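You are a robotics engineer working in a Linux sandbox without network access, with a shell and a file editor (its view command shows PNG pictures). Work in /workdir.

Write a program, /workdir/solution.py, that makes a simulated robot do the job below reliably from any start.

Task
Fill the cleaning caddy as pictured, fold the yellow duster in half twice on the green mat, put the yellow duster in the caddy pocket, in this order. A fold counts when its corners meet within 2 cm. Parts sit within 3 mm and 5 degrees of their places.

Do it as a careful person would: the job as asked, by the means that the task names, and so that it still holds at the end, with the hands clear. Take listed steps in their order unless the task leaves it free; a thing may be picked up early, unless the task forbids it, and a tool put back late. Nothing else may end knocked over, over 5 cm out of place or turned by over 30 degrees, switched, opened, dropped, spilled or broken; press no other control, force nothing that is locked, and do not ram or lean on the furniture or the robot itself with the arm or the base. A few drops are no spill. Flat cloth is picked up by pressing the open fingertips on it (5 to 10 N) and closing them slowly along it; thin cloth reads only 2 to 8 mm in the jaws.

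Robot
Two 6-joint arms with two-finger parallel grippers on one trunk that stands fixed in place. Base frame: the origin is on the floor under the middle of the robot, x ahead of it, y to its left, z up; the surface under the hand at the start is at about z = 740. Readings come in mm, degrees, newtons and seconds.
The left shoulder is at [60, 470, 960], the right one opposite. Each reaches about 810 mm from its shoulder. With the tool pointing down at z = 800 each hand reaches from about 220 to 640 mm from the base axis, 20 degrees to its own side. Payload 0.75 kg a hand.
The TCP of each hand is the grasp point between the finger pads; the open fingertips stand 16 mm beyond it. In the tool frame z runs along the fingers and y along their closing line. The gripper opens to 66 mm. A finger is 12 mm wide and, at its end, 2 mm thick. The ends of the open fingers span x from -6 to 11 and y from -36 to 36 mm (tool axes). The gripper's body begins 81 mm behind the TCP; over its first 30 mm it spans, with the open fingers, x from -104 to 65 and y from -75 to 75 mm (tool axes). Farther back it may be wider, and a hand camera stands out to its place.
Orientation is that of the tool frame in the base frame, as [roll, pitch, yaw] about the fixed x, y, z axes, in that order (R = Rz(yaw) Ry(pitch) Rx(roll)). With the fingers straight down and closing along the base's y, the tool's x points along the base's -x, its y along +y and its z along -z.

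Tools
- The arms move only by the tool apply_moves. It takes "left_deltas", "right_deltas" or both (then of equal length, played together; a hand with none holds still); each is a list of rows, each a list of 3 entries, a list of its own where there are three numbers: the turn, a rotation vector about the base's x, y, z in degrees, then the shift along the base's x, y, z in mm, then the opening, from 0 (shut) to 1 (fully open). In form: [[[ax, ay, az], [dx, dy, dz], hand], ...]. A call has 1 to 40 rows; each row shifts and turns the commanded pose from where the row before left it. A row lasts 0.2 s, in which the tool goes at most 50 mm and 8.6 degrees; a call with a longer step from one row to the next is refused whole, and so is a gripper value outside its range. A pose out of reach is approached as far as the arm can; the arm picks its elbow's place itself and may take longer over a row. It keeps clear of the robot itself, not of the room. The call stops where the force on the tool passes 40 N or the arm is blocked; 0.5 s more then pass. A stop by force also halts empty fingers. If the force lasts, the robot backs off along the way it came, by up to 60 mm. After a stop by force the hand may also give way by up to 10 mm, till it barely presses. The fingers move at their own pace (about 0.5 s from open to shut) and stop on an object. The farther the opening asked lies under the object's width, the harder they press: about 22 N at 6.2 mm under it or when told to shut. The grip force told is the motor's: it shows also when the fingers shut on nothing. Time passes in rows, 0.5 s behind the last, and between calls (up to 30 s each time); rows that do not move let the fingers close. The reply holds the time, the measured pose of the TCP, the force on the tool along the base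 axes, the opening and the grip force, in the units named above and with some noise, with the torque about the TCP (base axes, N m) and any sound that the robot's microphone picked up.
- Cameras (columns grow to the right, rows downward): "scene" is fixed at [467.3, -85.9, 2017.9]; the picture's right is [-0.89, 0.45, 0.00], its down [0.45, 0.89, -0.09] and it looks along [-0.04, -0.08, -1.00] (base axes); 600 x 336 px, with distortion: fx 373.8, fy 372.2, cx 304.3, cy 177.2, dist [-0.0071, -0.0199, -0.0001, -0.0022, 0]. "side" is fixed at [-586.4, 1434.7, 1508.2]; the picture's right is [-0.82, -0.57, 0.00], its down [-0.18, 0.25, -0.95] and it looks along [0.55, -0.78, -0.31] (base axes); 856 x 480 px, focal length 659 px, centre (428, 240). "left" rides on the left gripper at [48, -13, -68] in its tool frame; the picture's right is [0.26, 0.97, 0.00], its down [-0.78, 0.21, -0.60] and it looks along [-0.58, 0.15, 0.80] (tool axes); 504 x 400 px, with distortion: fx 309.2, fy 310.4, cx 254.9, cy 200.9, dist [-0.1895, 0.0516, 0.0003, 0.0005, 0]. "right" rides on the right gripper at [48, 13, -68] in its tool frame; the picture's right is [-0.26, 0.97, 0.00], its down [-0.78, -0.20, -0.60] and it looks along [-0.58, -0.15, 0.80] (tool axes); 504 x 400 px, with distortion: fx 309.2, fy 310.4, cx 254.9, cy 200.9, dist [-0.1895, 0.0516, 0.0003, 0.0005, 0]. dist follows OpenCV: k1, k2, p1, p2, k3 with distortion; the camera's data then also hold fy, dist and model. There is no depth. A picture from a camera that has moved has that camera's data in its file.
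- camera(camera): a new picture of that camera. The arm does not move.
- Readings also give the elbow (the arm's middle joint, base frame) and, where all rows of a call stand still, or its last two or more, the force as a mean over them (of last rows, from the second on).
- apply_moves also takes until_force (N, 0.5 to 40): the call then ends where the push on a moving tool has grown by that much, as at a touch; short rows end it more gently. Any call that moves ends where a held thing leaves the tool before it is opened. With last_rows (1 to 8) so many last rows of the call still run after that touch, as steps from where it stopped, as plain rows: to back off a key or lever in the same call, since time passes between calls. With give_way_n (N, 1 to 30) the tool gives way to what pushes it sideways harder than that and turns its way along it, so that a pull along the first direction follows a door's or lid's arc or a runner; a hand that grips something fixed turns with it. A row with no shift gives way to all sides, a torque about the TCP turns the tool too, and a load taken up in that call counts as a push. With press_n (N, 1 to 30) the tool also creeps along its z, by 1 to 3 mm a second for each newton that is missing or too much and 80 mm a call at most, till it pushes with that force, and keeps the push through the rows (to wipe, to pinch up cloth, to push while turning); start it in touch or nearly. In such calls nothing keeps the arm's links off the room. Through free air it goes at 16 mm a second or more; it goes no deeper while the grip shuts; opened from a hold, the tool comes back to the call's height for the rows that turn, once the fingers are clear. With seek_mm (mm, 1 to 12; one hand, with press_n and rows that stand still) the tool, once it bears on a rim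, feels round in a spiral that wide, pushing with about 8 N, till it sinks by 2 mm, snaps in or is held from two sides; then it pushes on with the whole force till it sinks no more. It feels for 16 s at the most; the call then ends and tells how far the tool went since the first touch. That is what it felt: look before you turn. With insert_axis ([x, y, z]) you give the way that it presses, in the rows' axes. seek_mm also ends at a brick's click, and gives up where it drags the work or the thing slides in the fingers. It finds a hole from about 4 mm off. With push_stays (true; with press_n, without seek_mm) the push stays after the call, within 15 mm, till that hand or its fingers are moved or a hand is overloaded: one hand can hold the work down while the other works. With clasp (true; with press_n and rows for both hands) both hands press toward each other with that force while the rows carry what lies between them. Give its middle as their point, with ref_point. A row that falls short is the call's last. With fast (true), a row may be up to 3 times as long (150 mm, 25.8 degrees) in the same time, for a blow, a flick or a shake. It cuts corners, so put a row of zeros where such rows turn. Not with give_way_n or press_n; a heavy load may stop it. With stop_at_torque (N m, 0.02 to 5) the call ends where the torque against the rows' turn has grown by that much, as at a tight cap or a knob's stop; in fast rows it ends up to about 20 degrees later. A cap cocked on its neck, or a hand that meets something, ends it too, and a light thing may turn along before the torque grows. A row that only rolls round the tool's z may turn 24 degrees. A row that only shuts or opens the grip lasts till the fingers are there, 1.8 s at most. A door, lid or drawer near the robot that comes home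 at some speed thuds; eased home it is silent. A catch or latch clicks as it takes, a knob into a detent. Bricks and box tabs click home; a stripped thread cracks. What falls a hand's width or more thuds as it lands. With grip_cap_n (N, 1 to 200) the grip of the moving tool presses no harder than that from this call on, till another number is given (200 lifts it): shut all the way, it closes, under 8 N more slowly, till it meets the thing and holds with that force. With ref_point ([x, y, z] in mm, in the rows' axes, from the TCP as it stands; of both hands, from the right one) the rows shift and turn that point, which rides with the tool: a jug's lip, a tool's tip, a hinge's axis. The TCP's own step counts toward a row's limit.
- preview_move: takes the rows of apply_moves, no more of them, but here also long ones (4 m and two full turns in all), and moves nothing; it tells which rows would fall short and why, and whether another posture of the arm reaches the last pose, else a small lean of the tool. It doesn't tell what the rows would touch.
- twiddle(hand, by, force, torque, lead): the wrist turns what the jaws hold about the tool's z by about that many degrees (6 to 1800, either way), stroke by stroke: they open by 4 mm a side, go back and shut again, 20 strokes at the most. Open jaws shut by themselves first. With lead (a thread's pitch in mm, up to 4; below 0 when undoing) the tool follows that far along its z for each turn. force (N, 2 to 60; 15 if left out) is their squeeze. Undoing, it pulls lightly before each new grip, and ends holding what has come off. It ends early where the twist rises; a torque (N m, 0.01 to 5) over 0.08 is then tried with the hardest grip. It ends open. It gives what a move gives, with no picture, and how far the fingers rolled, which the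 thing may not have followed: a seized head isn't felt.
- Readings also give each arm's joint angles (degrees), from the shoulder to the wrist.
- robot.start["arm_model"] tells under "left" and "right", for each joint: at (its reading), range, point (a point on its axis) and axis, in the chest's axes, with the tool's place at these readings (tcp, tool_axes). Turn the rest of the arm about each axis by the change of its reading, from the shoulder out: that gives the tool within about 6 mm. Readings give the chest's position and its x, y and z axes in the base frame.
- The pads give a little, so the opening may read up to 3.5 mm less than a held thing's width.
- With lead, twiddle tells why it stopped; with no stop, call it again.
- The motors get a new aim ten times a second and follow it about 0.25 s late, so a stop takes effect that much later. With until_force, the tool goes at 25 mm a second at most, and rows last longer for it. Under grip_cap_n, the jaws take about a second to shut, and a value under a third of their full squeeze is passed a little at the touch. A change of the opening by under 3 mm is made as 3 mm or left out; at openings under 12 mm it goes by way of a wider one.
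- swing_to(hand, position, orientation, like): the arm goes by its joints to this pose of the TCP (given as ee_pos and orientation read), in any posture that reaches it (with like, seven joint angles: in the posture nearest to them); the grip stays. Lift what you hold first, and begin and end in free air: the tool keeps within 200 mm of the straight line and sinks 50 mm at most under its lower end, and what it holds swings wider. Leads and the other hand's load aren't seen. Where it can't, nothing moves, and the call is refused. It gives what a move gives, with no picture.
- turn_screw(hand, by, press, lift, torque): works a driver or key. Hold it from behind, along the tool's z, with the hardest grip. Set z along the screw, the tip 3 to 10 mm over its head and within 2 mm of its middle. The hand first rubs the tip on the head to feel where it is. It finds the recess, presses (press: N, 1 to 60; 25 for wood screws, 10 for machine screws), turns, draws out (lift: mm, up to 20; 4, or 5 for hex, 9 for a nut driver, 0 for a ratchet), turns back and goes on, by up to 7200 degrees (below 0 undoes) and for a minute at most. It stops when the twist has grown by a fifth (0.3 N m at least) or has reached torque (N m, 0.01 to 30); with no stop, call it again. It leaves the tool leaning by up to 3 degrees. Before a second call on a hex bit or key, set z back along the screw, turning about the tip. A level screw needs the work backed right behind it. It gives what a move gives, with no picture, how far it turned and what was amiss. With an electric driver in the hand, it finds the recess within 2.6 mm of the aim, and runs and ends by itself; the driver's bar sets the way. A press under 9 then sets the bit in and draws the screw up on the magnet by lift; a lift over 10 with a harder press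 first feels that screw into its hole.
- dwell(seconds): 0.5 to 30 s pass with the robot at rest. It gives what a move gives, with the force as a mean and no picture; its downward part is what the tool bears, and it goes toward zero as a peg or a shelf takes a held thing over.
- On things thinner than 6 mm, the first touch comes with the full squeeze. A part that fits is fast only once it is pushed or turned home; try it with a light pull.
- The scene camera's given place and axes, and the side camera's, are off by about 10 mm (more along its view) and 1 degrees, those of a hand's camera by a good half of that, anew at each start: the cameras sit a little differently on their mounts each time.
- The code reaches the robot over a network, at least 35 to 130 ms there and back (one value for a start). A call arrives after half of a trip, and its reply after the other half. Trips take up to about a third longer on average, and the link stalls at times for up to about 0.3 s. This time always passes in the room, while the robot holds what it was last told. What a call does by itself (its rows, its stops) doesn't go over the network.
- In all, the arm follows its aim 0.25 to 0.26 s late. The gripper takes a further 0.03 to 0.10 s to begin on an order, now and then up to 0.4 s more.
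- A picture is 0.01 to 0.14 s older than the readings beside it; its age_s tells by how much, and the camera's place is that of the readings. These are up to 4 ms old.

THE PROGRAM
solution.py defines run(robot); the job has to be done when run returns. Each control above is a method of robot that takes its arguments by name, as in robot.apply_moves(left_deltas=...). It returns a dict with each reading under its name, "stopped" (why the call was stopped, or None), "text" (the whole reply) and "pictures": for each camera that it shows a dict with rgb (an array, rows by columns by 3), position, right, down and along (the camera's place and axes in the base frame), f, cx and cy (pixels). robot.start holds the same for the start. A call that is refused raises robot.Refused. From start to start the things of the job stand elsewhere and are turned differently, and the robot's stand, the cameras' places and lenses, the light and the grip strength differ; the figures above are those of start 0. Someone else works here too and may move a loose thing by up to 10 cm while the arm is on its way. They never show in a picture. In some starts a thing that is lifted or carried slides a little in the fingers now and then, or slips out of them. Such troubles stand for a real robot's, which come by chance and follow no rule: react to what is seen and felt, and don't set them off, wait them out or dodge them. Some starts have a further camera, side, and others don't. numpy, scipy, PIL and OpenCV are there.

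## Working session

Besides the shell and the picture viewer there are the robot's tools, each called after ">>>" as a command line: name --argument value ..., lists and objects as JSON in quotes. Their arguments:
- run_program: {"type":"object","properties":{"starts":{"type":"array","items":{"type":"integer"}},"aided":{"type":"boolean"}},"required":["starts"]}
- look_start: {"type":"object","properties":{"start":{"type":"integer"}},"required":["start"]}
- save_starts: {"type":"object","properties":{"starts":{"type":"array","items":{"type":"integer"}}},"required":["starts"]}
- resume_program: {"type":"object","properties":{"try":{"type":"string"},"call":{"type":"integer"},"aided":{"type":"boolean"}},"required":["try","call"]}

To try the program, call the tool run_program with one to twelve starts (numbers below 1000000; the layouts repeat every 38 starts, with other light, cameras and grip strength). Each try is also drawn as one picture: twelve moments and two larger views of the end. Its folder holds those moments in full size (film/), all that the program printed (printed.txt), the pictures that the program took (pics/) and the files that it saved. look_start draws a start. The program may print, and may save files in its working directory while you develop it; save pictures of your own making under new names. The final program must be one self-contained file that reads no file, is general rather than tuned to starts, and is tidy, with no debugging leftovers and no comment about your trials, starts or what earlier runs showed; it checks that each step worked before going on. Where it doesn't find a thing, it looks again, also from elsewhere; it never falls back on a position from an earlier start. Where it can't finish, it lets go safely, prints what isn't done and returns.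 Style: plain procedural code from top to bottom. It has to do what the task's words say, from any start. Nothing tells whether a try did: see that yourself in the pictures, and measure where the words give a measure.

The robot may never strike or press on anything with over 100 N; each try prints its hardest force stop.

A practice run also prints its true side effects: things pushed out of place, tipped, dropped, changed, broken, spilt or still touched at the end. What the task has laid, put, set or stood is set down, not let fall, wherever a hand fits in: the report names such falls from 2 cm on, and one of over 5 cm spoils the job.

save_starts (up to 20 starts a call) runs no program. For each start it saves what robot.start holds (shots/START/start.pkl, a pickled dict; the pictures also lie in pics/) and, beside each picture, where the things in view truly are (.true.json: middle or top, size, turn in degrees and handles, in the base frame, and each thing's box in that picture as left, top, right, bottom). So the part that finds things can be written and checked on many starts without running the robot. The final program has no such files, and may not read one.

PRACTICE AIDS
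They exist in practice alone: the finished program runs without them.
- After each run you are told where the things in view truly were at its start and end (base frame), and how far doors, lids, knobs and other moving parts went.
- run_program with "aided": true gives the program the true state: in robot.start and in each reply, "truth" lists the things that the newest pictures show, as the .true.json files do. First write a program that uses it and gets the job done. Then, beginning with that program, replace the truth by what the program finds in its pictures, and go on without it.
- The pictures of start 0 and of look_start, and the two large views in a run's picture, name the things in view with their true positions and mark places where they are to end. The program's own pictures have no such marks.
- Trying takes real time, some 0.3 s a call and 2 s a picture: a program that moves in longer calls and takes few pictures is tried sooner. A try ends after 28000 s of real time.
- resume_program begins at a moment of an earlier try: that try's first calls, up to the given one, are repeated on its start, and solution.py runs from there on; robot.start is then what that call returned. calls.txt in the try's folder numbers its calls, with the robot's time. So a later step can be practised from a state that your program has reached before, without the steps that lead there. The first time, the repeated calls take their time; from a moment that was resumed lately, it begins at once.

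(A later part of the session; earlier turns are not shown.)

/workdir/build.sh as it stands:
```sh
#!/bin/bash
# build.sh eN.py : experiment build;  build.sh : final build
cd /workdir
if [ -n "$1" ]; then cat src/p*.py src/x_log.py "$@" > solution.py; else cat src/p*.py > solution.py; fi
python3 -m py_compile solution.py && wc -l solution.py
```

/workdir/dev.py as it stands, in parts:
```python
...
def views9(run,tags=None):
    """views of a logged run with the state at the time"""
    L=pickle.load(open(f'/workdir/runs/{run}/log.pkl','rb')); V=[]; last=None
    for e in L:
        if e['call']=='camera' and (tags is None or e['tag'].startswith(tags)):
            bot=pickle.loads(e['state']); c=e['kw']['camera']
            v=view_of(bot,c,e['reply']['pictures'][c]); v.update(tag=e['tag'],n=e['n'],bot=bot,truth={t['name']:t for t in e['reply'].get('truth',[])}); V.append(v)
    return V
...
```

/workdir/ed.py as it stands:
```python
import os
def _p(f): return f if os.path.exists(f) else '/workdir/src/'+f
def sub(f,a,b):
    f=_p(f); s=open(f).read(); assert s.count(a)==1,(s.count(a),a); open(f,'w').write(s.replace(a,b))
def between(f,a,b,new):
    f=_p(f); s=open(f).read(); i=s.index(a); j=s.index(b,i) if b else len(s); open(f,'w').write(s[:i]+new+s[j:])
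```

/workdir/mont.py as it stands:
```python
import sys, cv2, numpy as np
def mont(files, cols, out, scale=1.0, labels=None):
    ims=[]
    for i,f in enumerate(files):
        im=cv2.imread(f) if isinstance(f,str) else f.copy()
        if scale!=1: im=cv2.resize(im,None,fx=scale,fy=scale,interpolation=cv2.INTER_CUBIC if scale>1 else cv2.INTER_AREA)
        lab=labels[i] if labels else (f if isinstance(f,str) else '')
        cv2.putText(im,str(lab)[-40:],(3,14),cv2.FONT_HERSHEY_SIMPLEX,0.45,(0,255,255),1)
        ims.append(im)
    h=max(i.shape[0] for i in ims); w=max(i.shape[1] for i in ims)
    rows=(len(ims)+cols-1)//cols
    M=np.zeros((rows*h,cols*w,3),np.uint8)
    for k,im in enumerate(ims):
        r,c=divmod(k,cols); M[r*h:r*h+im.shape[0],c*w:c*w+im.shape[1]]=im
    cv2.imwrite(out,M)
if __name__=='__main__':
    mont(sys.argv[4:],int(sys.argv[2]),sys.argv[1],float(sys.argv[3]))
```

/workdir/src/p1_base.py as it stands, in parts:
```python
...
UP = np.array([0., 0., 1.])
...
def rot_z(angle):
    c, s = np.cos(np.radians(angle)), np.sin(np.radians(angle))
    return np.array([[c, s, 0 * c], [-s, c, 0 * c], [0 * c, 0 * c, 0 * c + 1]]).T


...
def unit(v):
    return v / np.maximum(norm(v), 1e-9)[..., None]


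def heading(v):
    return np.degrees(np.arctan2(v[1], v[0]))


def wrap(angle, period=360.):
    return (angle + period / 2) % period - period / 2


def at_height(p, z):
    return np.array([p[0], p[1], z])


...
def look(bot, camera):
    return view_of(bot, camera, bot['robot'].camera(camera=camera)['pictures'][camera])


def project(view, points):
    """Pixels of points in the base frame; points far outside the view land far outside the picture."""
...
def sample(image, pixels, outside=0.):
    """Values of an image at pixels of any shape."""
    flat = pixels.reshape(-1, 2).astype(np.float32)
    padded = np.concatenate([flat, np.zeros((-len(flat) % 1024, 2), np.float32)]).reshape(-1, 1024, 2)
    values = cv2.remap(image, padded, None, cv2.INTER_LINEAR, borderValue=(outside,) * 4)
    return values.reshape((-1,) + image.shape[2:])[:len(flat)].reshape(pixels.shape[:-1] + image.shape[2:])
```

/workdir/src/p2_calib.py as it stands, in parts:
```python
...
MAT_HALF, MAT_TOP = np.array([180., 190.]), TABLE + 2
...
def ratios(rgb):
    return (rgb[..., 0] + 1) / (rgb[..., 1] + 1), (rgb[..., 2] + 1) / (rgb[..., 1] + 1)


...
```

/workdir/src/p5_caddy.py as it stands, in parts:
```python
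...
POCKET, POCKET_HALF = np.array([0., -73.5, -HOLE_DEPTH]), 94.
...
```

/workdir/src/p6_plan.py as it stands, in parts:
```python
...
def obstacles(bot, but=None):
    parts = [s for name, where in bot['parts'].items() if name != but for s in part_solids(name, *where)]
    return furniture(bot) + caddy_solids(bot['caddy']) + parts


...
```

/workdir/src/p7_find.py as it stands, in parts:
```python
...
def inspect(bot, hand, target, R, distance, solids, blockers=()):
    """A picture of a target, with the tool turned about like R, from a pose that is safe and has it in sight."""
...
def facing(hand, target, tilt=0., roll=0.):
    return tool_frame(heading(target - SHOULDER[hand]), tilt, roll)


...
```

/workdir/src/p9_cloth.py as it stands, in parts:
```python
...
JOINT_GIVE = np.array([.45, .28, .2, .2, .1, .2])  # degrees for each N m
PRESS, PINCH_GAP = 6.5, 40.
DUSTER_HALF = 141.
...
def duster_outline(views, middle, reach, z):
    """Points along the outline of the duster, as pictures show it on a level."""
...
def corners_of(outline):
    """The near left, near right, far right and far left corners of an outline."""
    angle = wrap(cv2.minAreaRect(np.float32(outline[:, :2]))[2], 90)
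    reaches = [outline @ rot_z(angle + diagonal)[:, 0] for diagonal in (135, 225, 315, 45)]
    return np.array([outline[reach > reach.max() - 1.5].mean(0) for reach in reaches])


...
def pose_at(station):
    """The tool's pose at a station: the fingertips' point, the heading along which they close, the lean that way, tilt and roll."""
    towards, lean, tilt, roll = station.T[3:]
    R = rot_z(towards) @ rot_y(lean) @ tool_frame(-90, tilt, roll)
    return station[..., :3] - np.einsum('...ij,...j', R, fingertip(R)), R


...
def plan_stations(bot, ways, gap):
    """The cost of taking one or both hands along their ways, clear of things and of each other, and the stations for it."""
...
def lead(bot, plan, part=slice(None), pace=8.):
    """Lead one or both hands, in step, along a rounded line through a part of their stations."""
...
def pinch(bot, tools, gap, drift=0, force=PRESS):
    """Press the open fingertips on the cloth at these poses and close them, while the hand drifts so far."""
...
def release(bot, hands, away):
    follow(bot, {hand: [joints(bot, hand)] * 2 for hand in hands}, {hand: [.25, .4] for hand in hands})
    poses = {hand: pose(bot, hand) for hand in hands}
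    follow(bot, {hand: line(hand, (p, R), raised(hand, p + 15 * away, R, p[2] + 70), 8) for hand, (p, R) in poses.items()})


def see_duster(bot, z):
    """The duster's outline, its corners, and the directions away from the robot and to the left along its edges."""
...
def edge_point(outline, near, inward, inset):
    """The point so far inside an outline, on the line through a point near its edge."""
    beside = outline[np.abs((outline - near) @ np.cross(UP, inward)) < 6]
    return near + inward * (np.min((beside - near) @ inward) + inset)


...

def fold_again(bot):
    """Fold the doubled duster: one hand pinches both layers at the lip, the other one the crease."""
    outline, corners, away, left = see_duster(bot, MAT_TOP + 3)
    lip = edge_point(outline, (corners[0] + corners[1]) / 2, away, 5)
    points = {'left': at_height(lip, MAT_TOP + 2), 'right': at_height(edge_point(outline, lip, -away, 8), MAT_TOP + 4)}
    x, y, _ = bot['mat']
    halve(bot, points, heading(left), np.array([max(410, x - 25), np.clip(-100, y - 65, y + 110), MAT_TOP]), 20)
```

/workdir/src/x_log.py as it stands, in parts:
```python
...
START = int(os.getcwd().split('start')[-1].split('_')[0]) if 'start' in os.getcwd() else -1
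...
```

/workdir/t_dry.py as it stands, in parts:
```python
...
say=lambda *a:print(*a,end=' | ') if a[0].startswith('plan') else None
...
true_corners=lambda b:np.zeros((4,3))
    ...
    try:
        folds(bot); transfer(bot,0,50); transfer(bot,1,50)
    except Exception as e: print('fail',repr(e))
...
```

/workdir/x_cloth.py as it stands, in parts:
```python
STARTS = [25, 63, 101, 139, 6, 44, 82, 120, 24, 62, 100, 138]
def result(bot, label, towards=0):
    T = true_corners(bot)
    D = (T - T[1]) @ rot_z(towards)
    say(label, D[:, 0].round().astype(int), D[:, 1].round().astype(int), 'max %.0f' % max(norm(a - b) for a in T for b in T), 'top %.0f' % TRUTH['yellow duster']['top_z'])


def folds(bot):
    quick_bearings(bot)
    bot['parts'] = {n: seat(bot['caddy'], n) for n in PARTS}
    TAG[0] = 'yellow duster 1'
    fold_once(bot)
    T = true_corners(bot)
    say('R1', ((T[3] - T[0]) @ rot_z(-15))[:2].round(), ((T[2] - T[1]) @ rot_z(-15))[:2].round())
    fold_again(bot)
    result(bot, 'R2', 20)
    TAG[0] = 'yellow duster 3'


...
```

```bash
cd /workdir && cat > t_rl.py <<'E'
from dev import *
ims=[];lab=[]
for d in sys.argv[1:]:
    V=[v for v in views9(d) if v['camera']=='scene' and v['tag'].startswith('yellow')]
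    v=V[1]; bot=v['bot']
    outline=duster_outline([v],bot['mat'],260,MAT_TOP+3); C=corners_of(outline)
    left=unit(C[0]-C[1]+C[3]-C[2]); away=np.cross(left,UP)
    lip=edge_point(outline,(C[0]+C[1])/2,away,5); sp=edge_point(outline,lip,-away,8)
    a,l=np.meshgrid(np.arange(-20,160,.5),np.arange(160,-160,-.5),indexing='ij')
    P=lip+a[...,None]*away+l[...,None]*left
    rgb=sample(v['rgb'],project(v,P)); red=ratios(rgb)[0]
    out=[]
    for lo,hi in((10,45),(45,90),(90,122)):
        m=(a[:,0]>lo)&(a[:,0]<hi); prof=red[m].mean(0); w=np.abs(l[0])<20
        pr=np.clip(prof[w]-np.median(prof[w]),0,None)**3; out.append((pr*l[0][w]).sum()/pr.sum())
    print(d,np.round(out,1),'len %.0f'%((sp-lip)@away))
    im=np.clip(rgb[::-1,:,::-1],0,255).astype(np.uint8).copy()
    for p in (lip,sp): cv2.circle(im,(int((160-(p-lip)@left)*2),int((160-(p-lip)@away)*2)),4,(255,0,0),-1)
    ims.append(im);lab.append(d)
mont(ims,3,'v/a.png',.7,lab)
E
python3 t_rl.py 032_start{25,63,101,139,6,44,82,120} 028_start100
```

```text
032_start25 [-0.8 -0.4 -1.6] len 128
032_start63 [-0.3  0.4 -0.3] len 126
032_start101 [-1.1 -0.5 -0.9] len 127
032_start139 [-0.5 -0.4 -2.1] len 129
032_start6 [-1.3 -1.1 -2.1] len 129
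032_start44 [-2.  -1.7 -2.6] len 129
032_start82 [-1.  -0.7 -1.9] len 126
032_start120 [-1.4 -1.2 -2.3] len 129
028_start100 [-1.8 -1.8 -2.5] len 129
```

View /workdir/v/a.png

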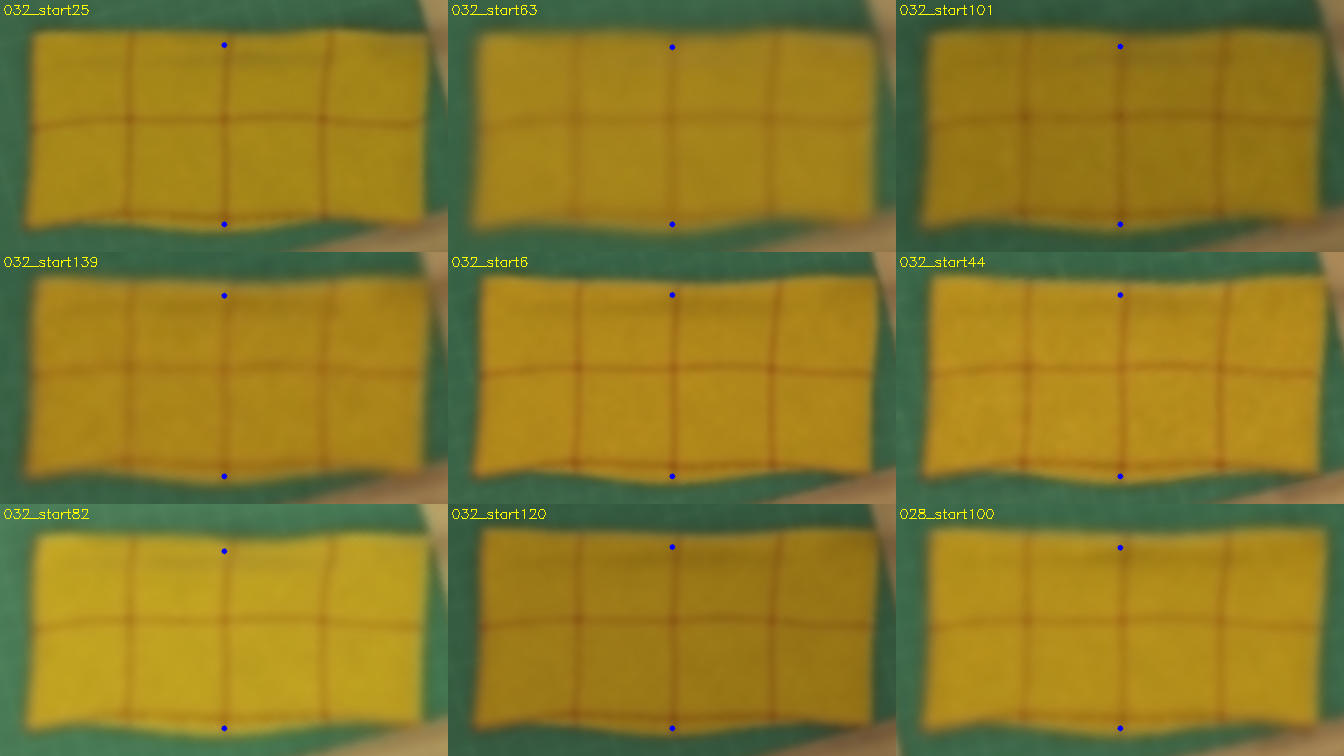

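```bash
cd /workdir && python3 - <<'E'
from ed import *
sub('p9_cloth.py','def fold_again(bot):','def fold_again(bot, inset=8):')
sub('p9_cloth.py','edge_point(outline, lip, -away, 8)','edge_point(outline, lip, -away, inset)')
sub('p9_cloth.py','PRESS, PINCH_GAP = 6.5, 40.','PRESS, PINCH_GAP = 6.5, 41.')
sub('/workdir/x_cloth.py','def folds(bot):','def folds(bot, *a):')
sub('/workdir/x_cloth.py','    fold_again(bot)','    fold_again(bot, *a)')
E
cat >> x_cloth.py <<'E'


def by_corner(bot, depth, out, drop, force=7):
    outline, C, away, left = see_duster(bot, MAT_TOP + 6)
    inspect(bot, 'right', C.mean(0), facing('right', C.mean(0)), 250, obstacles(bot))
    outward = unit(C[0] - C[2])
    outward = rot_z(heading(left) + 45)[:, 0]
    reach = outline @ outward
    apex = outline[reach > reach.max() - 12].mean(0)
    apex = apex + outward * (reach.max() - apex @ outward)
    say('apex', (((true_corners(bot) - apex) @ rot_z(heading(outward)))[:, :2].T).round().astype(int).tolist())
    gap = depth + out
    a = at_height(apex + outward * (out - gap / 2), MAT_TOP + drop / 2)
    held, L = a - outward * gap / 2, 200 - depth
    pocket = bot['caddy'][0] + bot['caddy'][1] @ POCKET
    options = []
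    for k in range(4):
        towards = heading(bot['caddy'][1][:, 0]) + 45 + 90 * k
        d = rot_z(towards)[:, 0]
        end = pocket + d * (112 - depth)
        for sign in (1, -1):
            facing_ = heading(outward) + wrap(towards + 90 * (1 - sign) - heading(outward))
            ways = [(a, heading(outward), np.degrees(drop / gap), 0), (held - outward * 25 + 70 * UP, heading(outward), 0, 30), (held - outward * .6 * L + (L + 20) * UP, heading(outward), 0, 30)]
            ways += [(end - d * back + up * UP, facing_, sign * lean, 30) for back, up, lean in
                     ((L + 14, L + 55, 0), (L + 12, L + 20, 0), (L + 5, L - 12, 10), (.62 * L + 10, .78 * L, 15), (.28 * L, .42 * L, 20), (12, 16, 25), (0, 9, 25))]
            cost, plan = plan_stations(bot, {'right': ways}, gap)
            options.append((cost + abs(facing_ - heading(outward)) / 90 + (sign < 0), plan, towards, sign))
    cost, plan, towards, sign = min(options, key=lambda o: o[0])
    say('plan3', [round(float(o[0]), 1) for o in options], round(towards), sign, plan['right'][:, 4].astype(int), plan['right'][0, 5:])
    pinch(bot, {'right': pose_at(plan['right'][0])}, gap, -outward * gap / 2, force)
    say('gaps', bot['right']['gap'])
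    result(bot, 'C3', heading(outward))
    look(bot, 'right')
    plan['right'][0, :3] = held
    lead(bot, plan, slice(4))
    look(bot, 'right')
    result(bot, 'H3', towards)
    lead(bot, plan, slice(3, None), 7)
    release(bot, ['right'], rot_z(towards)[:, 0])
    result(bot, 'R3', towards)
    say('in', ((true_corners(bot) - pocket) @ rot_z(towards)).mean(0).round())
    inspect(bot, 'right', pocket, facing('right', pocket), 260, obstacles(bot))
E
cat > e18.py <<'E'
def experiment(bot):
    k = STARTS.index(START)
    cfg = (15, 22, 30)[k % 3], ((36, 10, 6), (28, 10, 5), (45, 10, 6), (36, 10, 9))[k % 4]
    say('cfg', *cfg)
    folds(bot, cfg[0])
    by_corner(bot, *cfg[1])
E
./build.sh x_cloth.py e18.py && sed -i 's/folds(bot); transfer(bot,0,50); transfer(bot,1,50)/folds(bot,22); by_corner(bot,36,10,6)/' t_dry.py && python3 t_dry.py 25 6 24 16 11 18 2 0 | cut -c1-330
```

```text
2069 solution.py
25 [460.  15.] plan 4.0 [5. 6. 0.] [ 25.   0. 180.] | over [ 5. -8.] | plan 8.9 [25. 24.  0.] [5. 0. 0.] | over [-10. -17.] | plan3 [inf, 4.4, 4.5, 5.6, 1.6, 8.0, 3.3, 4.0] 139 1 [ 7  0  0  0  0 10 15 20 25 25] [0. 0.] |    7s
6 [460.  15.] plan 4.1 [5. 6. 0.] [ 25.   0. 180.] | over [ 5. -8.] | plan 8.9 [25. 24.  0.] [5. 0. 0.] | over [-10. -17.] | plan3 [inf, 4.4, 4.4, 5.8, 1.6, 7.4, 3.8, 3.9] 145 1 [ 7  0  0  0  0 10 15 20 25 25] [0. 0.] |    6s
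24 [460. -85.] plan 4.4 [-5.  6.  0.] [ 25.   0. 180.] | over [  5. -18.] | plan 8.6 [25. 33.  0.] [15.  0.  0.] | over [-10. -67.] | plan3 [5.9, 4.6, 4.5, 5.8, 1.8, 5.9, 5.0, 3.7] 133 1 [ 7  0  0  0  0 10 15 20 25 25] [0. 0.] |    4s
16 [ 510. -135.] plan 7.2 [-5. 24.  0.] [ 25.   0. 180.] | over [ 5. 12.] | plan 9.1 [10. 33.  0.] [5. 0. 0.] | over [-10. -89.] | fail TypeError("'NoneType' object is not subscriptable")
   2s
11 [460. -35.] plan 5.4 [-5.  0.  0.] [25.  0.  0.] | over [ 5. -8.] | plan 8.6 [25. 33.  0.] [15.  0.  0.] | over [-10. -17.] | plan3 [4.6, 6.0, 3.1, 6.3, 4.6, 3.8, 6.1, 2.7] 312 -1 [  7   0   0   0   0 -10 -15 -20 -25 -25] [0. 0.] |    4s
18 [460. -35.] plan 4.3 [-5.  6.  0.] [ 25.   0. 180.] | over [ 5. -8.] | plan 8.6 [25. 33.  0.] [15.  0.  0.] | over [-10. -17.] | plan3 [3.3, 4.2, inf, 3.7, 2.8, 4.1, 1.5, 7.9] 142 1 [ 7  0  0  0  0 10 15 20 25 25] [0. 0.] |    5s
2 [510. -35.] plan 5.6 [-5.  9.  0.] [ 25.   0. 180.] | over [ 5. -8.] | plan 9.2 [10. 33.  0.] [5. 0. 0.] | over [-10. -17.] | plan3 [3.8, 6.8, 3.8, 5.7, 6.6, 3.0, 3.0, 4.6] 322 -1 [  7   0   0   0   0 -10 -15 -20  -5  -5] [0. 0.] |    4s
0 [ 410. -185.] plan 6.7 [-5. 21.  0.] [ 25.   0. 180.] | over [-45.  12.] | plan 8.7 [25. 33.  0.] [20.  0.  0.] | over [-35. -39.] | plan3 [5.6, inf, inf, 5.9, 3.6, 7.1, 5.5, 5.4] 133 1 [ 7  0  0  0  0 10 15 20 25 25] [-9.  0.] |    5s
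```

>>> run_program --starts '[25,63,101,139,6,44,82,120,24,62,100,138]' --aided true

```text
start 25: the program ran to its end; ended at 162 s after 47 calls; force stops 0; side effects: none; picture: runs/033_start25/film.png
truly, at the start (base frame, mm): cleaning caddy middle [457.0, -351.0, 753.0], turned -86.0 degrees; contact spray can middle [427.0, 279.0, 792.0], turned 131.0 degrees; key polish bottle middle [557.0, 435.0, 788.0], turned 116.0 degrees; swab tube middle [473.0, 352.0, 782.0], turned -149.0 degrees; key brush middle [659.0, 313.0, 786.0], turned -10.0 degrees; head cleaner bottle middle [732.0, 371.0, 775.0], turned -66.0 degrees; fader grease pot middle [599.0, 293.0, 763.0], turned -95.0 degrees; dust blower middle [498.0, 279.0, 794.0], turned -48.0 degrees; cleaning cassette box middle [350.0, 383.0, 773.0], turned -75.0 degrees; screen wipes pack middle [316.0, 279.0, 770.0], turned -15.0 degrees; yellow duster middle [448.0, -10.0, 743.0], its own corners [[298.0, 131.0, 743.0], [306.0, -150.0, 744.0], [590.0, -146.0, 743.0], [581.0, 135.0, 743.0]], 100% lying open; green mat top [460.0, 15.0, 742.0], turned -90.0 degrees; caddy pocket top [384.0, -356.0, 746.0], turned -86.0 degrees; orange patch lead middle [455.0, 562.0, 742.0]; purple patch lead middle [545.0, 562.0, 742.0]; caddy leaflet middle [744.0, 15.0, 873.0], turned -90.0 degrees
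truly, at the end (base frame, mm): cleaning caddy middle [457.0, -351.0, 753.0], turned -86.0 degrees; contact spray can middle [427.0, 279.0, 792.0], turned 131.0 degrees; key polish bottle middle [557.0, 435.0, 788.0], turned 116.0 degrees; swab tube middle [473.0, 352.0, 782.0], turned -149.0 degrees; key brush middle [659.0, 313.0, 786.0], turned -10.0 degrees; head cleaner bottle middle [732.0, 371.0, 775.0], turned -66.0 degrees; fader grease pot middle [599.0, 293.0, 763.0], turned -95.0 degrees; dust blower middle [498.0, 279.0, 794.0], turned -48.0 degrees; cleaning cassette box middle [350.0, 383.0, 773.0], turned -75.0 degrees; screen wipes pack middle [316.0, 279.0, 770.0], turned -15.0 degrees; yellow duster middle [376.0, -352.0, 754.0], its own corners [[318.0, -286.0, 747.0], [312.0, -284.0, 753.0], [305.0, -297.0, 752.0], [311.0, -300.0, 749.0]], 26% lying open; green mat top [460.0, 15.0, 742.0], turned -90.0 degrees; caddy pocket top [384.0, -356.0, 746.0], turned -86.0 degrees; yellow patch lead middle [365.0, 637.0, 742.0]; yellow patch plug middle [343.0, 734.0, 745.0], turned -177.0 degrees; yellow patch plug middle [387.0, 734.0, 745.0], turned -176.0 degrees

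start 63: the program ran to its end; ended at 168 s after 55 calls; force stops 0; side effects: none; picture: runs/033_start63/film.png
truly, at the start (base frame, mm): cleaning caddy middle [457.0, -351.0, 753.0], turned -86.0 degrees; contact spray can middle [427.0, 279.0, 792.0], turned 131.0 degrees; key polish bottle middle [557.0, 435.0, 788.0], turned 116.0 degrees; swab tube middle [473.0, 352.0, 782.0], turned -149.0 degrees; key brush middle [659.0, 313.0, 786.0], turned -10.0 degrees; head cleaner bottle middle [732.0, 371.0, 775.0], turned -66.0 degrees; fader grease pot middle [599.0, 292.0, 763.0], turned -95.0 degrees; dust blower middle [498.0, 278.0, 794.0], turned -48.0 degrees; cleaning cassette box middle [350.0, 383.0, 773.0], turned -75.0 degrees; screen wipes pack middle [316.0, 279.0, 770.0], turned -15.0 degrees; yellow duster middle [448.0, -10.0, 743.0], its own corners [[298.0, 131.0, 743.0], [306.0, -150.0, 744.0], [590.0, -146.0, 743.0], [581.0, 135.0, 743.0]], 100% lying open; green mat top [460.0, 15.0, 742.0], turned -90.0 degrees; caddy pocket top [384.0, -356.0, 746.0], turned -86.0 degrees; caddy leaflet middle [744.0, 15.0, 873.0], turned -90.0 degrees
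truly, at the end (base frame, mm): cleaning caddy middle [457.0, -351.0, 753.0], turned -86.0 degrees; contact spray can middle [427.0, 279.0, 792.0], turned 131.0 degrees; key polish bottle middle [557.0, 435.0, 788.0], turned 116.0 degrees; swab tube middle [473.0, 352.0, 782.0], turned -149.0 degrees; key brush middle [659.0, 313.0, 786.0], turned -10.0 degrees; head cleaner bottle middle [732.0, 371.0, 775.0], turned -66.0 degrees; fader grease pot middle [599.0, 292.0, 763.0], turned -95.0 degrees; dust blower middle [498.0, 278.0, 794.0], turned -48.0 degrees; cleaning cassette box middle [350.0, 383.0, 773.0], turned -75.0 degrees; screen wipes pack middle [316.0, 279.0, 770.0], turned -15.0 degrees; yellow duster middle [382.0, -345.0, 759.0], its own corners [[383.0, -263.0, 747.0], [313.0, -286.0, 752.0], [303.0, -289.0, 747.0], [326.0, -304.0, 747.0]], 28% lying open; green mat top [460.0, 15.0, 742.0], turned -90.0 degrees; caddy pocket top [384.0, -356.0, 746.0], turned -86.0 degrees; yellow patch lead middle [365.0, 637.0, 742.0]; orange patch plug middle [433.0, 659.0, 745.0], turned -177.0 degrees; orange patch lead middle [455.0, 562.0, 742.0]

start 101: the program ran to its end; ended at 161 s after 43 calls; force stops 0; side effects: none; picture: runs/033_start101/film.png
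truly, at the start (base frame, mm): cleaning caddy middle [457.0, -351.0, 753.0], turned -86.0 degrees; contact spray can middle [427.0, 279.0, 792.0], turned 131.0 degrees; key polish bottle middle [557.0, 435.0, 788.0], turned 116.0 degrees; swab tube middle [473.0, 352.0, 782.0], turned -149.0 degrees; key brush middle [659.0, 313.0, 786.0], turned -10.0 degrees; head cleaner bottle middle [732.0, 371.0, 775.0], turned -66.0 degrees; fader grease pot middle [599.0, 292.0, 763.0], turned -95.0 degrees; dust blower middle [498.0, 278.0, 794.0], turned -48.0 degrees; cleaning cassette box middle [350.0, 383.0, 773.0], turned -75.0 degrees; screen wipes pack middle [316.0, 279.0, 770.0], turned -15.0 degrees; yellow duster middle [448.0, -10.0, 743.0], its own corners [[298.0, 131.0, 743.0], [306.0, -150.0, 744.0], [590.0, -146.0, 743.0], [581.0, 135.0, 743.0]], 100% lying open; green mat top [460.0, 15.0, 742.0], turned -90.0 degrees; caddy pocket top [384.0, -356.0, 746.0], turned -86.0 degrees; orange patch lead middle [455.0, 562.0, 742.0]; purple patch lead middle [545.0, 562.0, 742.0]; caddy leaflet middle [744.0, 15.0, 873.0], turned -90.0 degrees
truly, at the end (base frame, mm): cleaning caddy middle [457.0, -351.0, 753.0], turned -86.0 degrees; contact spray can middle [427.0, 279.0, 792.0], turned 131.0 degrees; key polish bottle middle [557.0, 435.0, 788.0], turned 116.0 degrees; swab tube middle [473.0, 352.0, 782.0], turned -149.0 degrees; key brush middle [659.0, 313.0, 786.0], turned -10.0 degrees; head cleaner bottle middle [732.0, 371.0, 775.0], turned -66.0 degrees; fader grease pot middle [599.0, 292.0, 763.0], turned -95.0 degrees; dust blower middle [498.0, 278.0, 794.0], turned -48.0 degrees; cleaning cassette box middle [350.0, 383.0, 773.0], turned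 -75.0 degrees; screen wipes pack middle [316.0, 279.0, 770.0], turned -15.0 degrees; yellow duster middle [386.0, -344.0, 750.0], its own corners [[322.0, -292.0, 747.0], [311.0, -290.0, 750.0], [308.0, -295.0, 751.0], [317.0, -302.0, 747.0]], 28% lying open; green mat top [460.0, 15.0, 742.0], turned -90.0 degrees; caddy pocket top [384.0, -356.0, 746.0], turned -86.0 degrees; yellow patch lead middle [365.0, 637.0, 742.0]; orange patch lead middle [455.0, 562.0, 742.0]; orange patch plug middle [477.0, 659.0, 745.0], turned -176.0 degrees

start 139: the program ran to its end; ended at 168 s after 44 calls; force stops 0; side effects: none; picture: runs/033_start139/film.png
truly, at the start (base frame, mm): cleaning caddy middle [457.0, -351.0, 753.0], turned -86.0 degrees; contact spray can middle [427.0, 279.0, 792.0], turned 131.0 degrees; key polish bottle middle [557.0, 435.0, 788.0], turned 116.0 degrees; swab tube middle [473.0, 352.0, 782.0], turned -149.0 degrees; key brush middle [659.0, 313.0, 786.0], turned -10.0 degrees; head cleaner bottle middle [732.0, 371.0, 775.0], turned -66.0 degrees; fader grease pot middle [599.0, 292.0, 763.0], turned -95.0 degrees; dust blower middle [498.0, 278.0, 794.0], turned -48.0 degrees; cleaning cassette box middle [350.0, 383.0, 773.0], turned -75.0 degrees; screen wipes pack middle [316.0, 279.0, 770.0], turned -15.0 degrees; yellow duster middle [448.0, -10.0, 743.0], its own corners [[298.0, 131.0, 743.0], [306.0, -150.0, 744.0], [590.0, -146.0, 743.0], [581.0, 135.0, 743.0]], 100% lying open; green mat top [460.0, 15.0, 742.0], turned -90.0 degrees; caddy pocket top [384.0, -356.0, 746.0], turned -86.0 degrees; yellow patch plug middle [343.0, 734.0, 745.0], turned -177.0 degrees; yellow patch plug middle [387.0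, 734.0, 745.0], turned -176.0 degrees; yellow patch lead middle [365.0, 637.0, 742.0]
truly, at the end (base frame, mm): cleaning caddy middle [457.0, -351.0, 753.0], turned -86.0 degrees; contact spray can middle [427.0, 279.0, 792.0], turned 131.0 degrees; key polish bottle middle [557.0, 435.0, 788.0], turned 116.0 degrees; swab tube middle [473.0, 352.0, 782.0], turned -149.0 degrees; key brush middle [659.0, 313.0, 786.0], turned -10.0 degrees; head cleaner bottle middle [732.0, 371.0, 775.0], turned -66.0 degrees; fader grease pot middle [599.0, 292.0, 763.0], turned -95.0 degrees; dust blower middle [498.0, 278.0, 794.0], turned -48.0 degrees; cleaning cassette box middle [350.0, 383.0, 773.0], turned -75.0 degrees; screen wipes pack middle [316.0, 279.0, 770.0], turned -15.0 degrees; yellow duster middle [411.0, -358.0, 756.0], its own corners [[484.0, -258.0, 767.0], [314.0, -292.0, 756.0], [314.0, -294.0, 747.0], [418.0, -324.0, 750.0]], 35% lying open; green mat top [460.0, 15.0, 742.0], turned -90.0 degrees; caddy pocket top [384.0, -356.0, 746.0], turned -86.0 degrees; yellow patch lead middle [365.0, 637.0, 742.0]; yellow patch plug middle [343.0, 734.0, 745.0], turned -177.0 degrees; yellow patch plug middle [387.0, 734.0, 745.0], turned -176.0 degrees

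start 6: the program ran to its end; ended at 169 s after 41 calls; force stops 0; side effects: none; picture: runs/033_start6/film.png
truly, at the start (base frame, mm): cleaning caddy middle [464.0, -347.0, 753.0], turned -80.0 degrees; contact spray can middle [631.0, 370.0, 792.0], turned 12.0 degrees; key polish bottle middle [752.0, 305.0, 788.0], turned -61.0 degrees; swab tube middle [378.0, 331.0, 782.0], turned -53.0 degrees; key brush middle [497.0, 314.0, 786.0], turned -1.0 degrees; head cleaner bottle middle [391.0, 260.0, 775.0], turned -114.0 degrees; fader grease pot middle [303.0, 300.0, 763.0], turned 80.0 degrees; dust blower middle [585.0, 444.0, 794.0], turned -179.0 degrees; cleaning cassette box middle [437.0, 412.0, 773.0], turned -73.0 degrees; screen wipes pack middle [563.0, 325.0, 770.0], turned 84.0 degrees; yellow duster middle [449.0, 23.0, 743.0], its own corners [[302.0, 168.0, 743.0], [304.0, -113.0, 744.0], [587.0, -116.0, 743.0], [586.0, 165.0, 743.0]], 100% lying open; green mat top [460.0, 15.0, 742.0], turned -90.0 degrees; caddy pocket top [392.0, -359.0, 746.0], turned -80.0 degrees; yellow patch plug middle [343.0, 734.0, 745.0], turned -177.0 degrees; yellow patch plug middle [387.0, 734.0, 745.0], turned -176.0 degrees; yellow patch lead middle [365.0, 637.0, 742.0]
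truly, at the end (base frame, mm): cleaning caddy middle [464.0, -347.0, 753.0], turned -80.0 degrees; contact spray can middle [631.0, 370.0, 792.0], turned 12.0 degrees; key polish bottle middle [752.0, 305.0, 788.0], turned -61.0 degrees; swab tube middle [378.0, 331.0, 782.0], turned -53.0 degrees; key brush middle [497.0, 314.0, 786.0], turned -1.0 degrees; head cleaner bottle middle [391.0, 260.0, 775.0], turned -114.0 degrees; fader grease pot middle [303.0, 300.0, 763.0], turned 80.0 degrees; dust blower middle [585.0, 444.0, 794.0], turned -179.0 degrees; cleaning cassette box middle [437.0, 412.0, 773.0], turned -73.0 degrees; screen wipes pack middle [563.0, 325.0, 770.0], turned 84.0 degrees; yellow duster middle [388.0, -352.0, 750.0], its own corners [[321.0, -295.0, 749.0], [308.0, -307.0, 764.0], [309.0, -306.0, 754.0], [314.0, -308.0, 752.0]], 28% lying open; green mat top [460.0, 15.0, 742.0], turned -90.0 degrees; caddy pocket top [392.0, -359.0, 746.0], turned -80.0 degrees; yellow patch lead middle [365.0, 637.0, 742.0]; yellow patch plug middle [343.0, 734.0, 745.0], turned -177.0 degrees; yellow patch plug middle [387.0, 734.0, 745.0], turned -176.0 degrees

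start 44: the program ran to its end; ended at 159 s after 43 calls; force stops 0; side effects: none; picture: runs/033_start44/film.png
truly, at the start (base frame, mm): cleaning caddy middle [464.0, -347.0, 753.0], turned -80.0 degrees; contact spray can middle [631.0, 370.0, 792.0], turned 12.0 degrees; key polish bottle middle [752.0, 305.0, 788.0], turned -61.0 degrees; swab tube middle [378.0, 331.0, 782.0], turned -53.0 degrees; key brush middle [497.0, 314.0, 786.0], turned -1.0 degrees; head cleaner bottle middle [391.0, 260.0, 775.0], turned -114.0 degrees; fader grease pot middle [303.0, 300.0, 763.0], turned 80.0 degrees; dust blower middle [585.0, 444.0, 794.0], turned -179.0 degrees; cleaning cassette box middle [437.0, 412.0, 773.0], turned -73.0 degrees; screen wipes pack middle [563.0, 325.0, 770.0], turned 84.0 degrees; yellow duster middle [449.0, 23.0, 743.0], its own corners [[302.0, 168.0, 743.0], [304.0, -113.0, 744.0], [587.0, -116.0, 743.0], [586.0, 165.0, 743.0]], 100% lying open; green mat top [460.0, 15.0, 742.0], turned -90.0 degrees; caddy pocket top [392.0, -359.0, 746.0], turned -80.0 degrees
truly, at the end (base frame, mm): cleaning caddy middle [464.0, -347.0, 753.0], turned -80.0 degrees; contact spray can middle [631.0, 370.0, 792.0], turned 12.0 degrees; key polish bottle middle [752.0, 305.0, 788.0], turned -61.0 degrees; swab tube middle [378.0, 331.0, 782.0], turned -53.0 degrees; key brush middle [497.0, 314.0, 786.0], turned -1.0 degrees; head cleaner bottle middle [391.0, 260.0, 775.0], turned -114.0 degrees; fader grease pot middle [303.0, 300.0, 763.0], turned 80.0 degrees; dust blower middle [585.0, 444.0, 794.0], turned -179.0 degrees; cleaning cassette box middle [437.0, 412.0, 773.0], turned -73.0 degrees; screen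 wipes pack middle [563.0, 325.0, 770.0], turned 84.0 degrees; yellow duster middle [388.0, -356.0, 757.0], its own corners [[353.0, -285.0, 747.0], [311.0, -294.0, 756.0], [308.0, -295.0, 750.0], [320.0, -307.0, 747.0]], 27% lying open; green mat top [460.0, 15.0, 742.0], turned -90.0 degrees; caddy pocket top [392.0, -359.0, 746.0], turned -80.0 degrees; yellow patch lead middle [365.0, 637.0, 742.0]; yellow patch plug middle [343.0, 734.0, 745.0], turned -177.0 degrees; yellow patch plug middle [387.0, 734.0, 745.0], turned -176.0 degrees

start 82: the program ran to its end; ended at 170 s after 49 calls; force stops 0; side effects: none; picture: runs/033_start82/film.png
truly, at the start (base frame, mm): cleaning caddy middle [464.0, -347.0, 753.0], turned -80.0 degrees; contact spray can middle [631.0, 370.0, 792.0], turned 12.0 degrees; key polish bottle middle [752.0, 305.0, 788.0], turned -61.0 degrees; swab tube middle [378.0, 331.0, 782.0], turned -53.0 degrees; key brush middle [497.0, 314.0, 786.0], turned -1.0 degrees; head cleaner bottle middle [391.0, 260.0, 775.0], turned -114.0 degrees; fader grease pot middle [303.0, 299.0, 763.0], turned 80.0 degrees; dust blower middle [585.0, 443.0, 794.0], turned -179.0 degrees; cleaning cassette box middle [438.0, 412.0, 773.0], turned -73.0 degrees; screen wipes pack middle [563.0, 325.0, 770.0], turned 84.0 degrees; yellow duster middle [449.0, 23.0, 743.0], its own corners [[302.0, 168.0, 743.0], [304.0, -113.0, 744.0], [587.0, -116.0, 743.0], [586.0, 164.0, 743.0]], 100% lying open; green mat top [460.0, 15.0, 742.0], turned -90.0 degrees; caddy pocket top [392.0, -360.0, 746.0], turned -80.0 degrees; caddy leaflet middle [744.0, 15.0, 873.0], turned -90.0 degrees
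truly, at the end (base frame, mm): cleaning caddy middle [464.0, -347.0, 753.0], turned -80.0 degrees; contact spray can middle [631.0, 370.0, 792.0], turned 12.0 degrees; key polish bottle middle [752.0, 305.0, 788.0], turned -61.0 degrees; swab tube middle [378.0, 331.0, 782.0], turned -53.0 degrees; key brush middle [497.0, 314.0, 786.0], turned -1.0 degrees; head cleaner bottle middle [391.0, 260.0, 775.0], turned -114.0 degrees; fader grease pot middle [303.0, 299.0, 763.0], turned 80.0 degrees; dust blower middle [585.0, 443.0, 794.0], turned -179.0 degrees; cleaning cassette box middle [438.0, 412.0, 773.0], turned -73.0 degrees; screen wipes pack middle [563.0, 325.0, 770.0], turned 84.0 degrees; yellow duster middle [383.0, -362.0, 751.0], its own corners [[324.0, -297.0, 747.0], [317.0, -304.0, 758.0], [315.0, -310.0, 761.0], [321.0, -311.0, 747.0]], 26% lying open; green mat top [460.0, 15.0, 742.0], turned -90.0 degrees; caddy pocket top [392.0, -360.0, 746.0], turned -80.0 degrees; yellow patch lead middle [365.0, 637.0, 742.0]; yellow patch plug middle [343.0, 734.0, 745.0], turned -177.0 degrees; yellow patch plug middle [387.0, 734.0, 745.0], turned -176.0 degrees

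start 120: the program ran to its end; ended at 165 s after 46 calls; force stops 0; side effects: none; picture: runs/033_start120/film.png
truly, at the start (base frame, mm): cleaning caddy middle [464.0, -347.0, 753.0], turned -80.0 degrees; contact spray can middle [631.0, 370.0, 792.0], turned 12.0 degrees; key polish bottle middle [752.0, 305.0, 788.0], turned -61.0 degrees; swab tube middle [378.0, 331.0, 782.0], turned -53.0 degrees; key brush middle [497.0, 314.0, 786.0], turned -1.0 degrees; head cleaner bottle middle [391.0, 260.0, 775.0], turned -114.0 degrees; fader grease pot middle [303.0, 299.0, 763.0], turned 80.0 degrees; dust blower middle [585.0, 443.0, 794.0], turned -179.0 degrees; cleaning cassette box middle [438.0, 412.0, 773.0], turned -73.0 degrees; screen wipes pack middle [563.0, 325.0, 770.0], turned 84.0 degrees; yellow duster middle [449.0, 23.0, 743.0], its own corners [[302.0, 168.0, 743.0], [304.0, -113.0, 744.0], [587.0, -116.0, 743.0], [586.0, 164.0, 743.0]], 100% lying open; green mat top [460.0, 15.0, 742.0], turned -90.0 degrees; caddy pocket top [392.0, -360.0, 746.0], turned -80.0 degrees; yellow patch plug middle [343.0, 734.0, 745.0], turned -177.0 degrees; yellow patch plug middle [387.0, 734.0, 745.0], turned -176.0 degrees; yellow patch lead middle [365.0, 637.0, 742.0]
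truly, at the end (base frame, mm): cleaning caddy middle [464.0, -347.0, 753.0], turned -80.0 degrees; contact spray can middle [631.0, 370.0, 792.0], turned 12.0 degrees; key polish bottle middle [752.0, 305.0, 788.0], turned -61.0 degrees; swab tube middle [378.0, 331.0, 782.0], turned -53.0 degrees; key brush middle [497.0, 314.0, 786.0], turned -1.0 degrees; head cleaner bottle middle [391.0, 260.0, 775.0], turned -114.0 degrees; fader grease pot middle [303.0, 299.0, 763.0], turned 80.0 degrees; dust blower middle [585.0, 443.0, 794.0], turned -179.0 degrees; cleaning cassette box middle [438.0, 412.0, 773.0], turned -73.0 degrees; screen wipes pack middle [563.0, 325.0, 770.0], turned 84.0 degrees; yellow duster middle [391.0, -373.0, 759.0], its own corners [[403.0, -274.0, 747.0], [318.0, -322.0, 751.0], [317.0, -321.0, 750.0], [319.0, -327.0, 748.0]], 26% lying open; green mat top [460.0, 15.0, 742.0], turned -90.0 degrees; caddy pocket top [392.0, -360.0, 746.0], turned -80.0 degrees; yellow patch lead middle [365.0, 637.0, 742.0]; yellow patch plug middle [343.0, 734.0, 745.0], turned -177.0 degrees; yellow patch plug middle [387.0, 734.0, 745.0], turned -176.0 degrees

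start 24: the program ran to its end; ended at 166 s after 48 calls; force stops 0; side effects: none; picture: runs/033_start24/film.png
truly, at the start (base frame, mm): cleaning caddy middle [533.0, -518.0, 753.0], turned -92.0 degrees; contact spray can middle [695.0, 291.0, 792.0], turned 4.0 degrees; key polish bottle middle [628.0, 195.0, 788.0], turned 156.0 degrees; swab tube middle [468.0, 201.0, 782.0], turned -130.0 degrees; key brush middle [349.0, 369.0, 786.0], turned -141.0 degrees; head cleaner bottle middle [567.0, 247.0, 775.0], turned 18.0 degrees; fader grease pot middle [524.0, 349.0, 763.0], turned 174.0 degrees; dust blower middle [386.0, 174.0, 794.0], turned 65.0 degrees; cleaning cassette box middle [334.0, 254.0, 773.0], turned -90.0 degrees; screen wipes pack middle [310.0, 158.0, 770.0], turned 12.0 degrees; yellow duster middle [457.0, -100.0, 743.0], its own corners [[298.0, 31.0, 743.0], [324.0, -249.0, 744.0], [607.0, -227.0, 743.0], [581.0, 53.0, 743.0]], 100% lying open; green mat top [460.0, -85.0, 742.0], turned -90.0 degrees; caddy pocket top [460.0, -515.0, 746.0], turned -92.0 degrees; yellow patch plug middle [343.0, 634.0, 745.0], turned -177.0 degrees; yellow patch plug middle [387.0, 634.0, 745.0], turned -176.0 degrees; modular synth middle [490.0, 805.0, 772.0], turned -90.0 degrees
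truly, at the end (base frame, mm): cleaning caddy middle [533.0, -518.0, 753.0], turned -92.0 degrees; contact spray can middle [695.0, 291.0, 792.0], turned 4.0 degrees; key polish bottle middle [628.0, 195.0, 788.0], turned 156.0 degrees; swab tube middle [468.0, 201.0, 782.0], turned -130.0 degrees; key brush middle [349.0, 369.0, 786.0], turned -141.0 degrees; head cleaner bottle middle [567.0, 247.0, 775.0], turned 18.0 degrees; fader grease pot middle [524.0, 349.0, 763.0], turned 174.0 degrees; dust blower middle [386.0, 174.0, 794.0], turned 65.0 degrees; cleaning cassette box middle [334.0, 254.0, 773.0], turned -90.0 degrees; screen wipes pack middle [310.0, 158.0, 770.0], turned 12.0 degrees; yellow duster middle [463.0, -504.0, 752.0], its own corners [[404.0, -441.0, 748.0], [391.0, -442.0, 756.0], [390.0, -443.0, 752.0], [398.0, -449.0, 750.0]], 28% lying open; green mat top [460.0, -85.0, 742.0], turned -90.0 degrees; caddy pocket top [460.0, -515.0, 746.0], turned -92.0 degrees; yellow patch plug middle [343.0, 634.0, 745.0], turned -177.0 degrees; yellow patch plug middle [387.0, 634.0, 745.0], turned -176.0 degrees; yellow patch lead middle [365.0, 537.0, 742.0]

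start 62: the program ran to its end; ended at 181 s after 49 calls; force stops 0; side effects: none; picture: runs/033_start62/film.png
truly, at the start (base frame, mm): cleaning caddy middle [533.0, -518.0, 753.0], turned -92.0 degrees; contact spray can middle [695.0, 291.0, 792.0], turned 4.0 degrees; key polish bottle middle [628.0, 195.0, 788.0], turned 156.0 degrees; swab tube middle [468.0, 201.0, 782.0], turned -130.0 degrees; key brush middle [349.0, 369.0, 786.0], turned -141.0 degrees; head cleaner bottle middle [567.0, 247.0, 775.0], turned 18.0 degrees; fader grease pot middle [524.0, 349.0, 763.0], turned 174.0 degrees; dust blower middle [386.0, 174.0, 794.0], turned 65.0 degrees; cleaning cassette box middle [334.0, 254.0, 773.0], turned -90.0 degrees; screen wipes pack middle [310.0, 158.0, 770.0], turned 12.0 degrees; yellow duster middle [457.0, -100.0, 743.0], its own corners [[298.0, 31.0, 743.0], [324.0, -249.0, 744.0], [607.0, -227.0, 743.0], [581.0, 53.0, 743.0]], 100% lying open; green mat top [460.0, -85.0, 742.0], turned -90.0 degrees; caddy pocket top [460.0, -515.0, 746.0], turned -92.0 degrees; caddy leaflet middle [743.0, -65.0, 873.0], turned -88.0 degrees
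truly, at the end (base frame, mm): cleaning caddy middle [533.0, -518.0, 753.0], turned -92.0 degrees; contact spray can middle [695.0, 291.0, 792.0], turned 4.0 degrees; key polish bottle middle [628.0, 195.0, 788.0], turned 156.0 degrees; swab tube middle [468.0, 201.0, 782.0], turned -130.0 degrees; key brush middle [349.0, 369.0, 786.0], turned -141.0 degrees; head cleaner bottle middle [567.0, 247.0, 775.0], turned 18.0 degrees; fader grease pot middle [524.0, 349.0, 763.0], turned 174.0 degrees; dust blower middle [386.0, 174.0, 794.0], turned 65.0 degrees; cleaning cassette box middle [334.0, 254.0, 773.0], turned -90.0 degrees; screen wipes pack middle [310.0, 158.0, 770.0], turned 12.0 degrees; yellow duster middle [456.0, -516.0, 758.0], its own corners [[509.0, -441.0, 747.0], [394.0, -435.0, 760.0], [390.0, -449.0, 758.0], [398.0, -445.0, 752.0]], 28% lying open; green mat top [460.0, -85.0, 742.0], turned -90.0 degrees; caddy pocket top [460.0, -515.0, 746.0], turned -92.0 degrees; yellow patch plug middle [343.0, 634.0, 745.0], turned -177.0 degrees; yellow patch plug middle [387.0, 634.0, 745.0], turned -176.0 degrees; yellow patch lead middle [365.0, 537.0, 742.0]

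start 100: the program ran to its end; ended at 174 s after 48 calls; force stops 0; side effects: none; picture: runs/033_start100/film.png
truly, at the start (base frame, mm): cleaning caddy middle [533.0, -518.0, 753.0], turned -92.0 degrees; contact spray can middle [695.0, 291.0, 792.0], turned 4.0 degrees; key polish bottle middle [628.0, 195.0, 788.0], turned 156.0 degrees; swab tube middle [468.0, 201.0, 782.0], turned -130.0 degrees; key brush middle [349.0, 369.0, 786.0], turned -141.0 degrees; head cleaner bottle middle [567.0, 247.0, 775.0], turned 18.0 degrees; fader grease pot middle [524.0, 349.0, 763.0], turned 174.0 degrees; dust blower middle [386.0, 174.0, 794.0], turned 65.0 degrees; cleaning cassette box middle [334.0, 254.0, 773.0], turned -90.0 degrees; screen wipes pack middle [310.0, 158.0, 770.0], turned 12.0 degrees; yellow duster middle [457.0, -100.0, 743.0], its own corners [[298.0, 31.0, 743.0], [324.0, -249.0, 744.0], [607.0, -227.0, 743.0], [581.0, 53.0, 743.0]], 100% lying open; green mat top [460.0, -85.0, 742.0], turned -90.0 degrees; caddy pocket top [460.0, -515.0, 746.0], turned -92.0 degrees
truly, at the end (base frame, mm): cleaning caddy middle [533.0, -518.0, 753.0], turned -92.0 degrees; contact spray can middle [695.0, 291.0, 792.0], turned 4.0 degrees; key polish bottle middle [628.0, 195.0, 788.0], turned 156.0 degrees; swab tube middle [468.0, 201.0, 782.0], turned -130.0 degrees; key brush middle [349.0, 369.0, 786.0], turned -141.0 degrees; head cleaner bottle middle [567.0, 247.0, 775.0], turned 18.0 degrees; fader grease pot middle [524.0, 349.0, 763.0], turned 174.0 degrees; dust blower middle [386.0, 174.0, 794.0], turned 65.0 degrees; cleaning cassette box middle [334.0, 254.0, 773.0], turned -90.0 degrees; screen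 wipes pack middle [310.0, 158.0, 770.0], turned 12.0 degrees; yellow duster middle [456.0, -506.0, 753.0], its own corners [[399.0, -440.0, 747.0], [392.0, -446.0, 750.0], [388.0, -449.0, 750.0], [392.0, -452.0, 747.0]], 26% lying open; green mat top [460.0, -85.0, 742.0], turned -90.0 degrees; caddy pocket top [460.0, -515.0, 746.0], turned -92.0 degrees; yellow patch plug middle [343.0, 634.0, 745.0], turned -177.0 degrees; yellow patch plug middle [387.0, 634.0, 745.0], turned -176.0 degrees; yellow patch lead middle [365.0, 537.0, 742.0]

start 138: the program ran to its end; ended at 179 s after 50 calls; force stops 0; side effects: none; picture: runs/033_start138/film.png
truly, at the start (base frame, mm): cleaning caddy middle [533.0, -518.0, 753.0], turned -92.0 degrees; contact spray can middle [695.0, 291.0, 792.0], turned 4.0 degrees; key polish bottle middle [628.0, 195.0, 788.0], turned 156.0 degrees; swab tube middle [468.0, 201.0, 782.0], turned -130.0 degrees; key brush middle [349.0, 369.0, 786.0], turned -141.0 degrees; head cleaner bottle middle [567.0, 247.0, 775.0], turned 18.0 degrees; fader grease pot middle [524.0, 349.0, 763.0], turned 174.0 degrees; dust blower middle [386.0, 174.0, 794.0], turned 65.0 degrees; cleaning cassette box middle [334.0, 254.0, 773.0], turned -90.0 degrees; screen wipes pack middle [310.0, 158.0, 770.0], turned 12.0 degrees; yellow duster middle [457.0, -100.0, 743.0], its own corners [[298.0, 31.0, 743.0], [324.0, -249.0, 744.0], [607.0, -227.0, 743.0], [581.0, 53.0, 743.0]], 100% lying open; green mat top [460.0, -85.0, 742.0], turned -90.0 degrees; caddy pocket top [460.0, -515.0, 746.0], turned -92.0 degrees; caddy leaflet middle [743.0, -65.0, 873.0], turned -88.0 degrees
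truly, at the end (base frame, mm): cleaning caddy middle [533.0, -518.0, 753.0], turned -92.0 degrees; contact spray can middle [695.0, 291.0, 792.0], turned 4.0 degrees; key polish bottle middle [628.0, 195.0, 788.0], turned 156.0 degrees; swab tube middle [468.0, 201.0, 782.0], turned -130.0 degrees; key brush middle [349.0, 369.0, 786.0], turned -141.0 degrees; head cleaner bottle middle [567.0, 247.0, 775.0], turned 18.0 degrees; fader grease pot middle [524.0, 349.0, 763.0], turned 174.0 degrees; dust blower middle [386.0, 174.0, 794.0], turned 65.0 degrees; cleaning cassette box middle [334.0, 254.0, 773.0], turned -90.0 degrees; screen wipes pack middle [310.0, 158.0, 770.0], turned 12.0 degrees; yellow duster middle [487.0, -517.0, 757.0], its own corners [[465.0, -491.0, 750.0], [401.0, -443.0, 754.0], [402.0, -447.0, 749.0], [463.0, -479.0, 747.0]], 29% lying open; green mat top [460.0, -85.0, 742.0], turned -90.0 degrees; caddy pocket top [460.0, -515.0, 746.0], turned -92.0 degrees; yellow patch plug middle [343.0, 634.0, 745.0], turned -177.0 degrees; yellow patch lead middle [365.0, 537.0, 742.0]; orange patch plug middle [433.0, 559.0, 745.0], turned -177.0 degrees
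```

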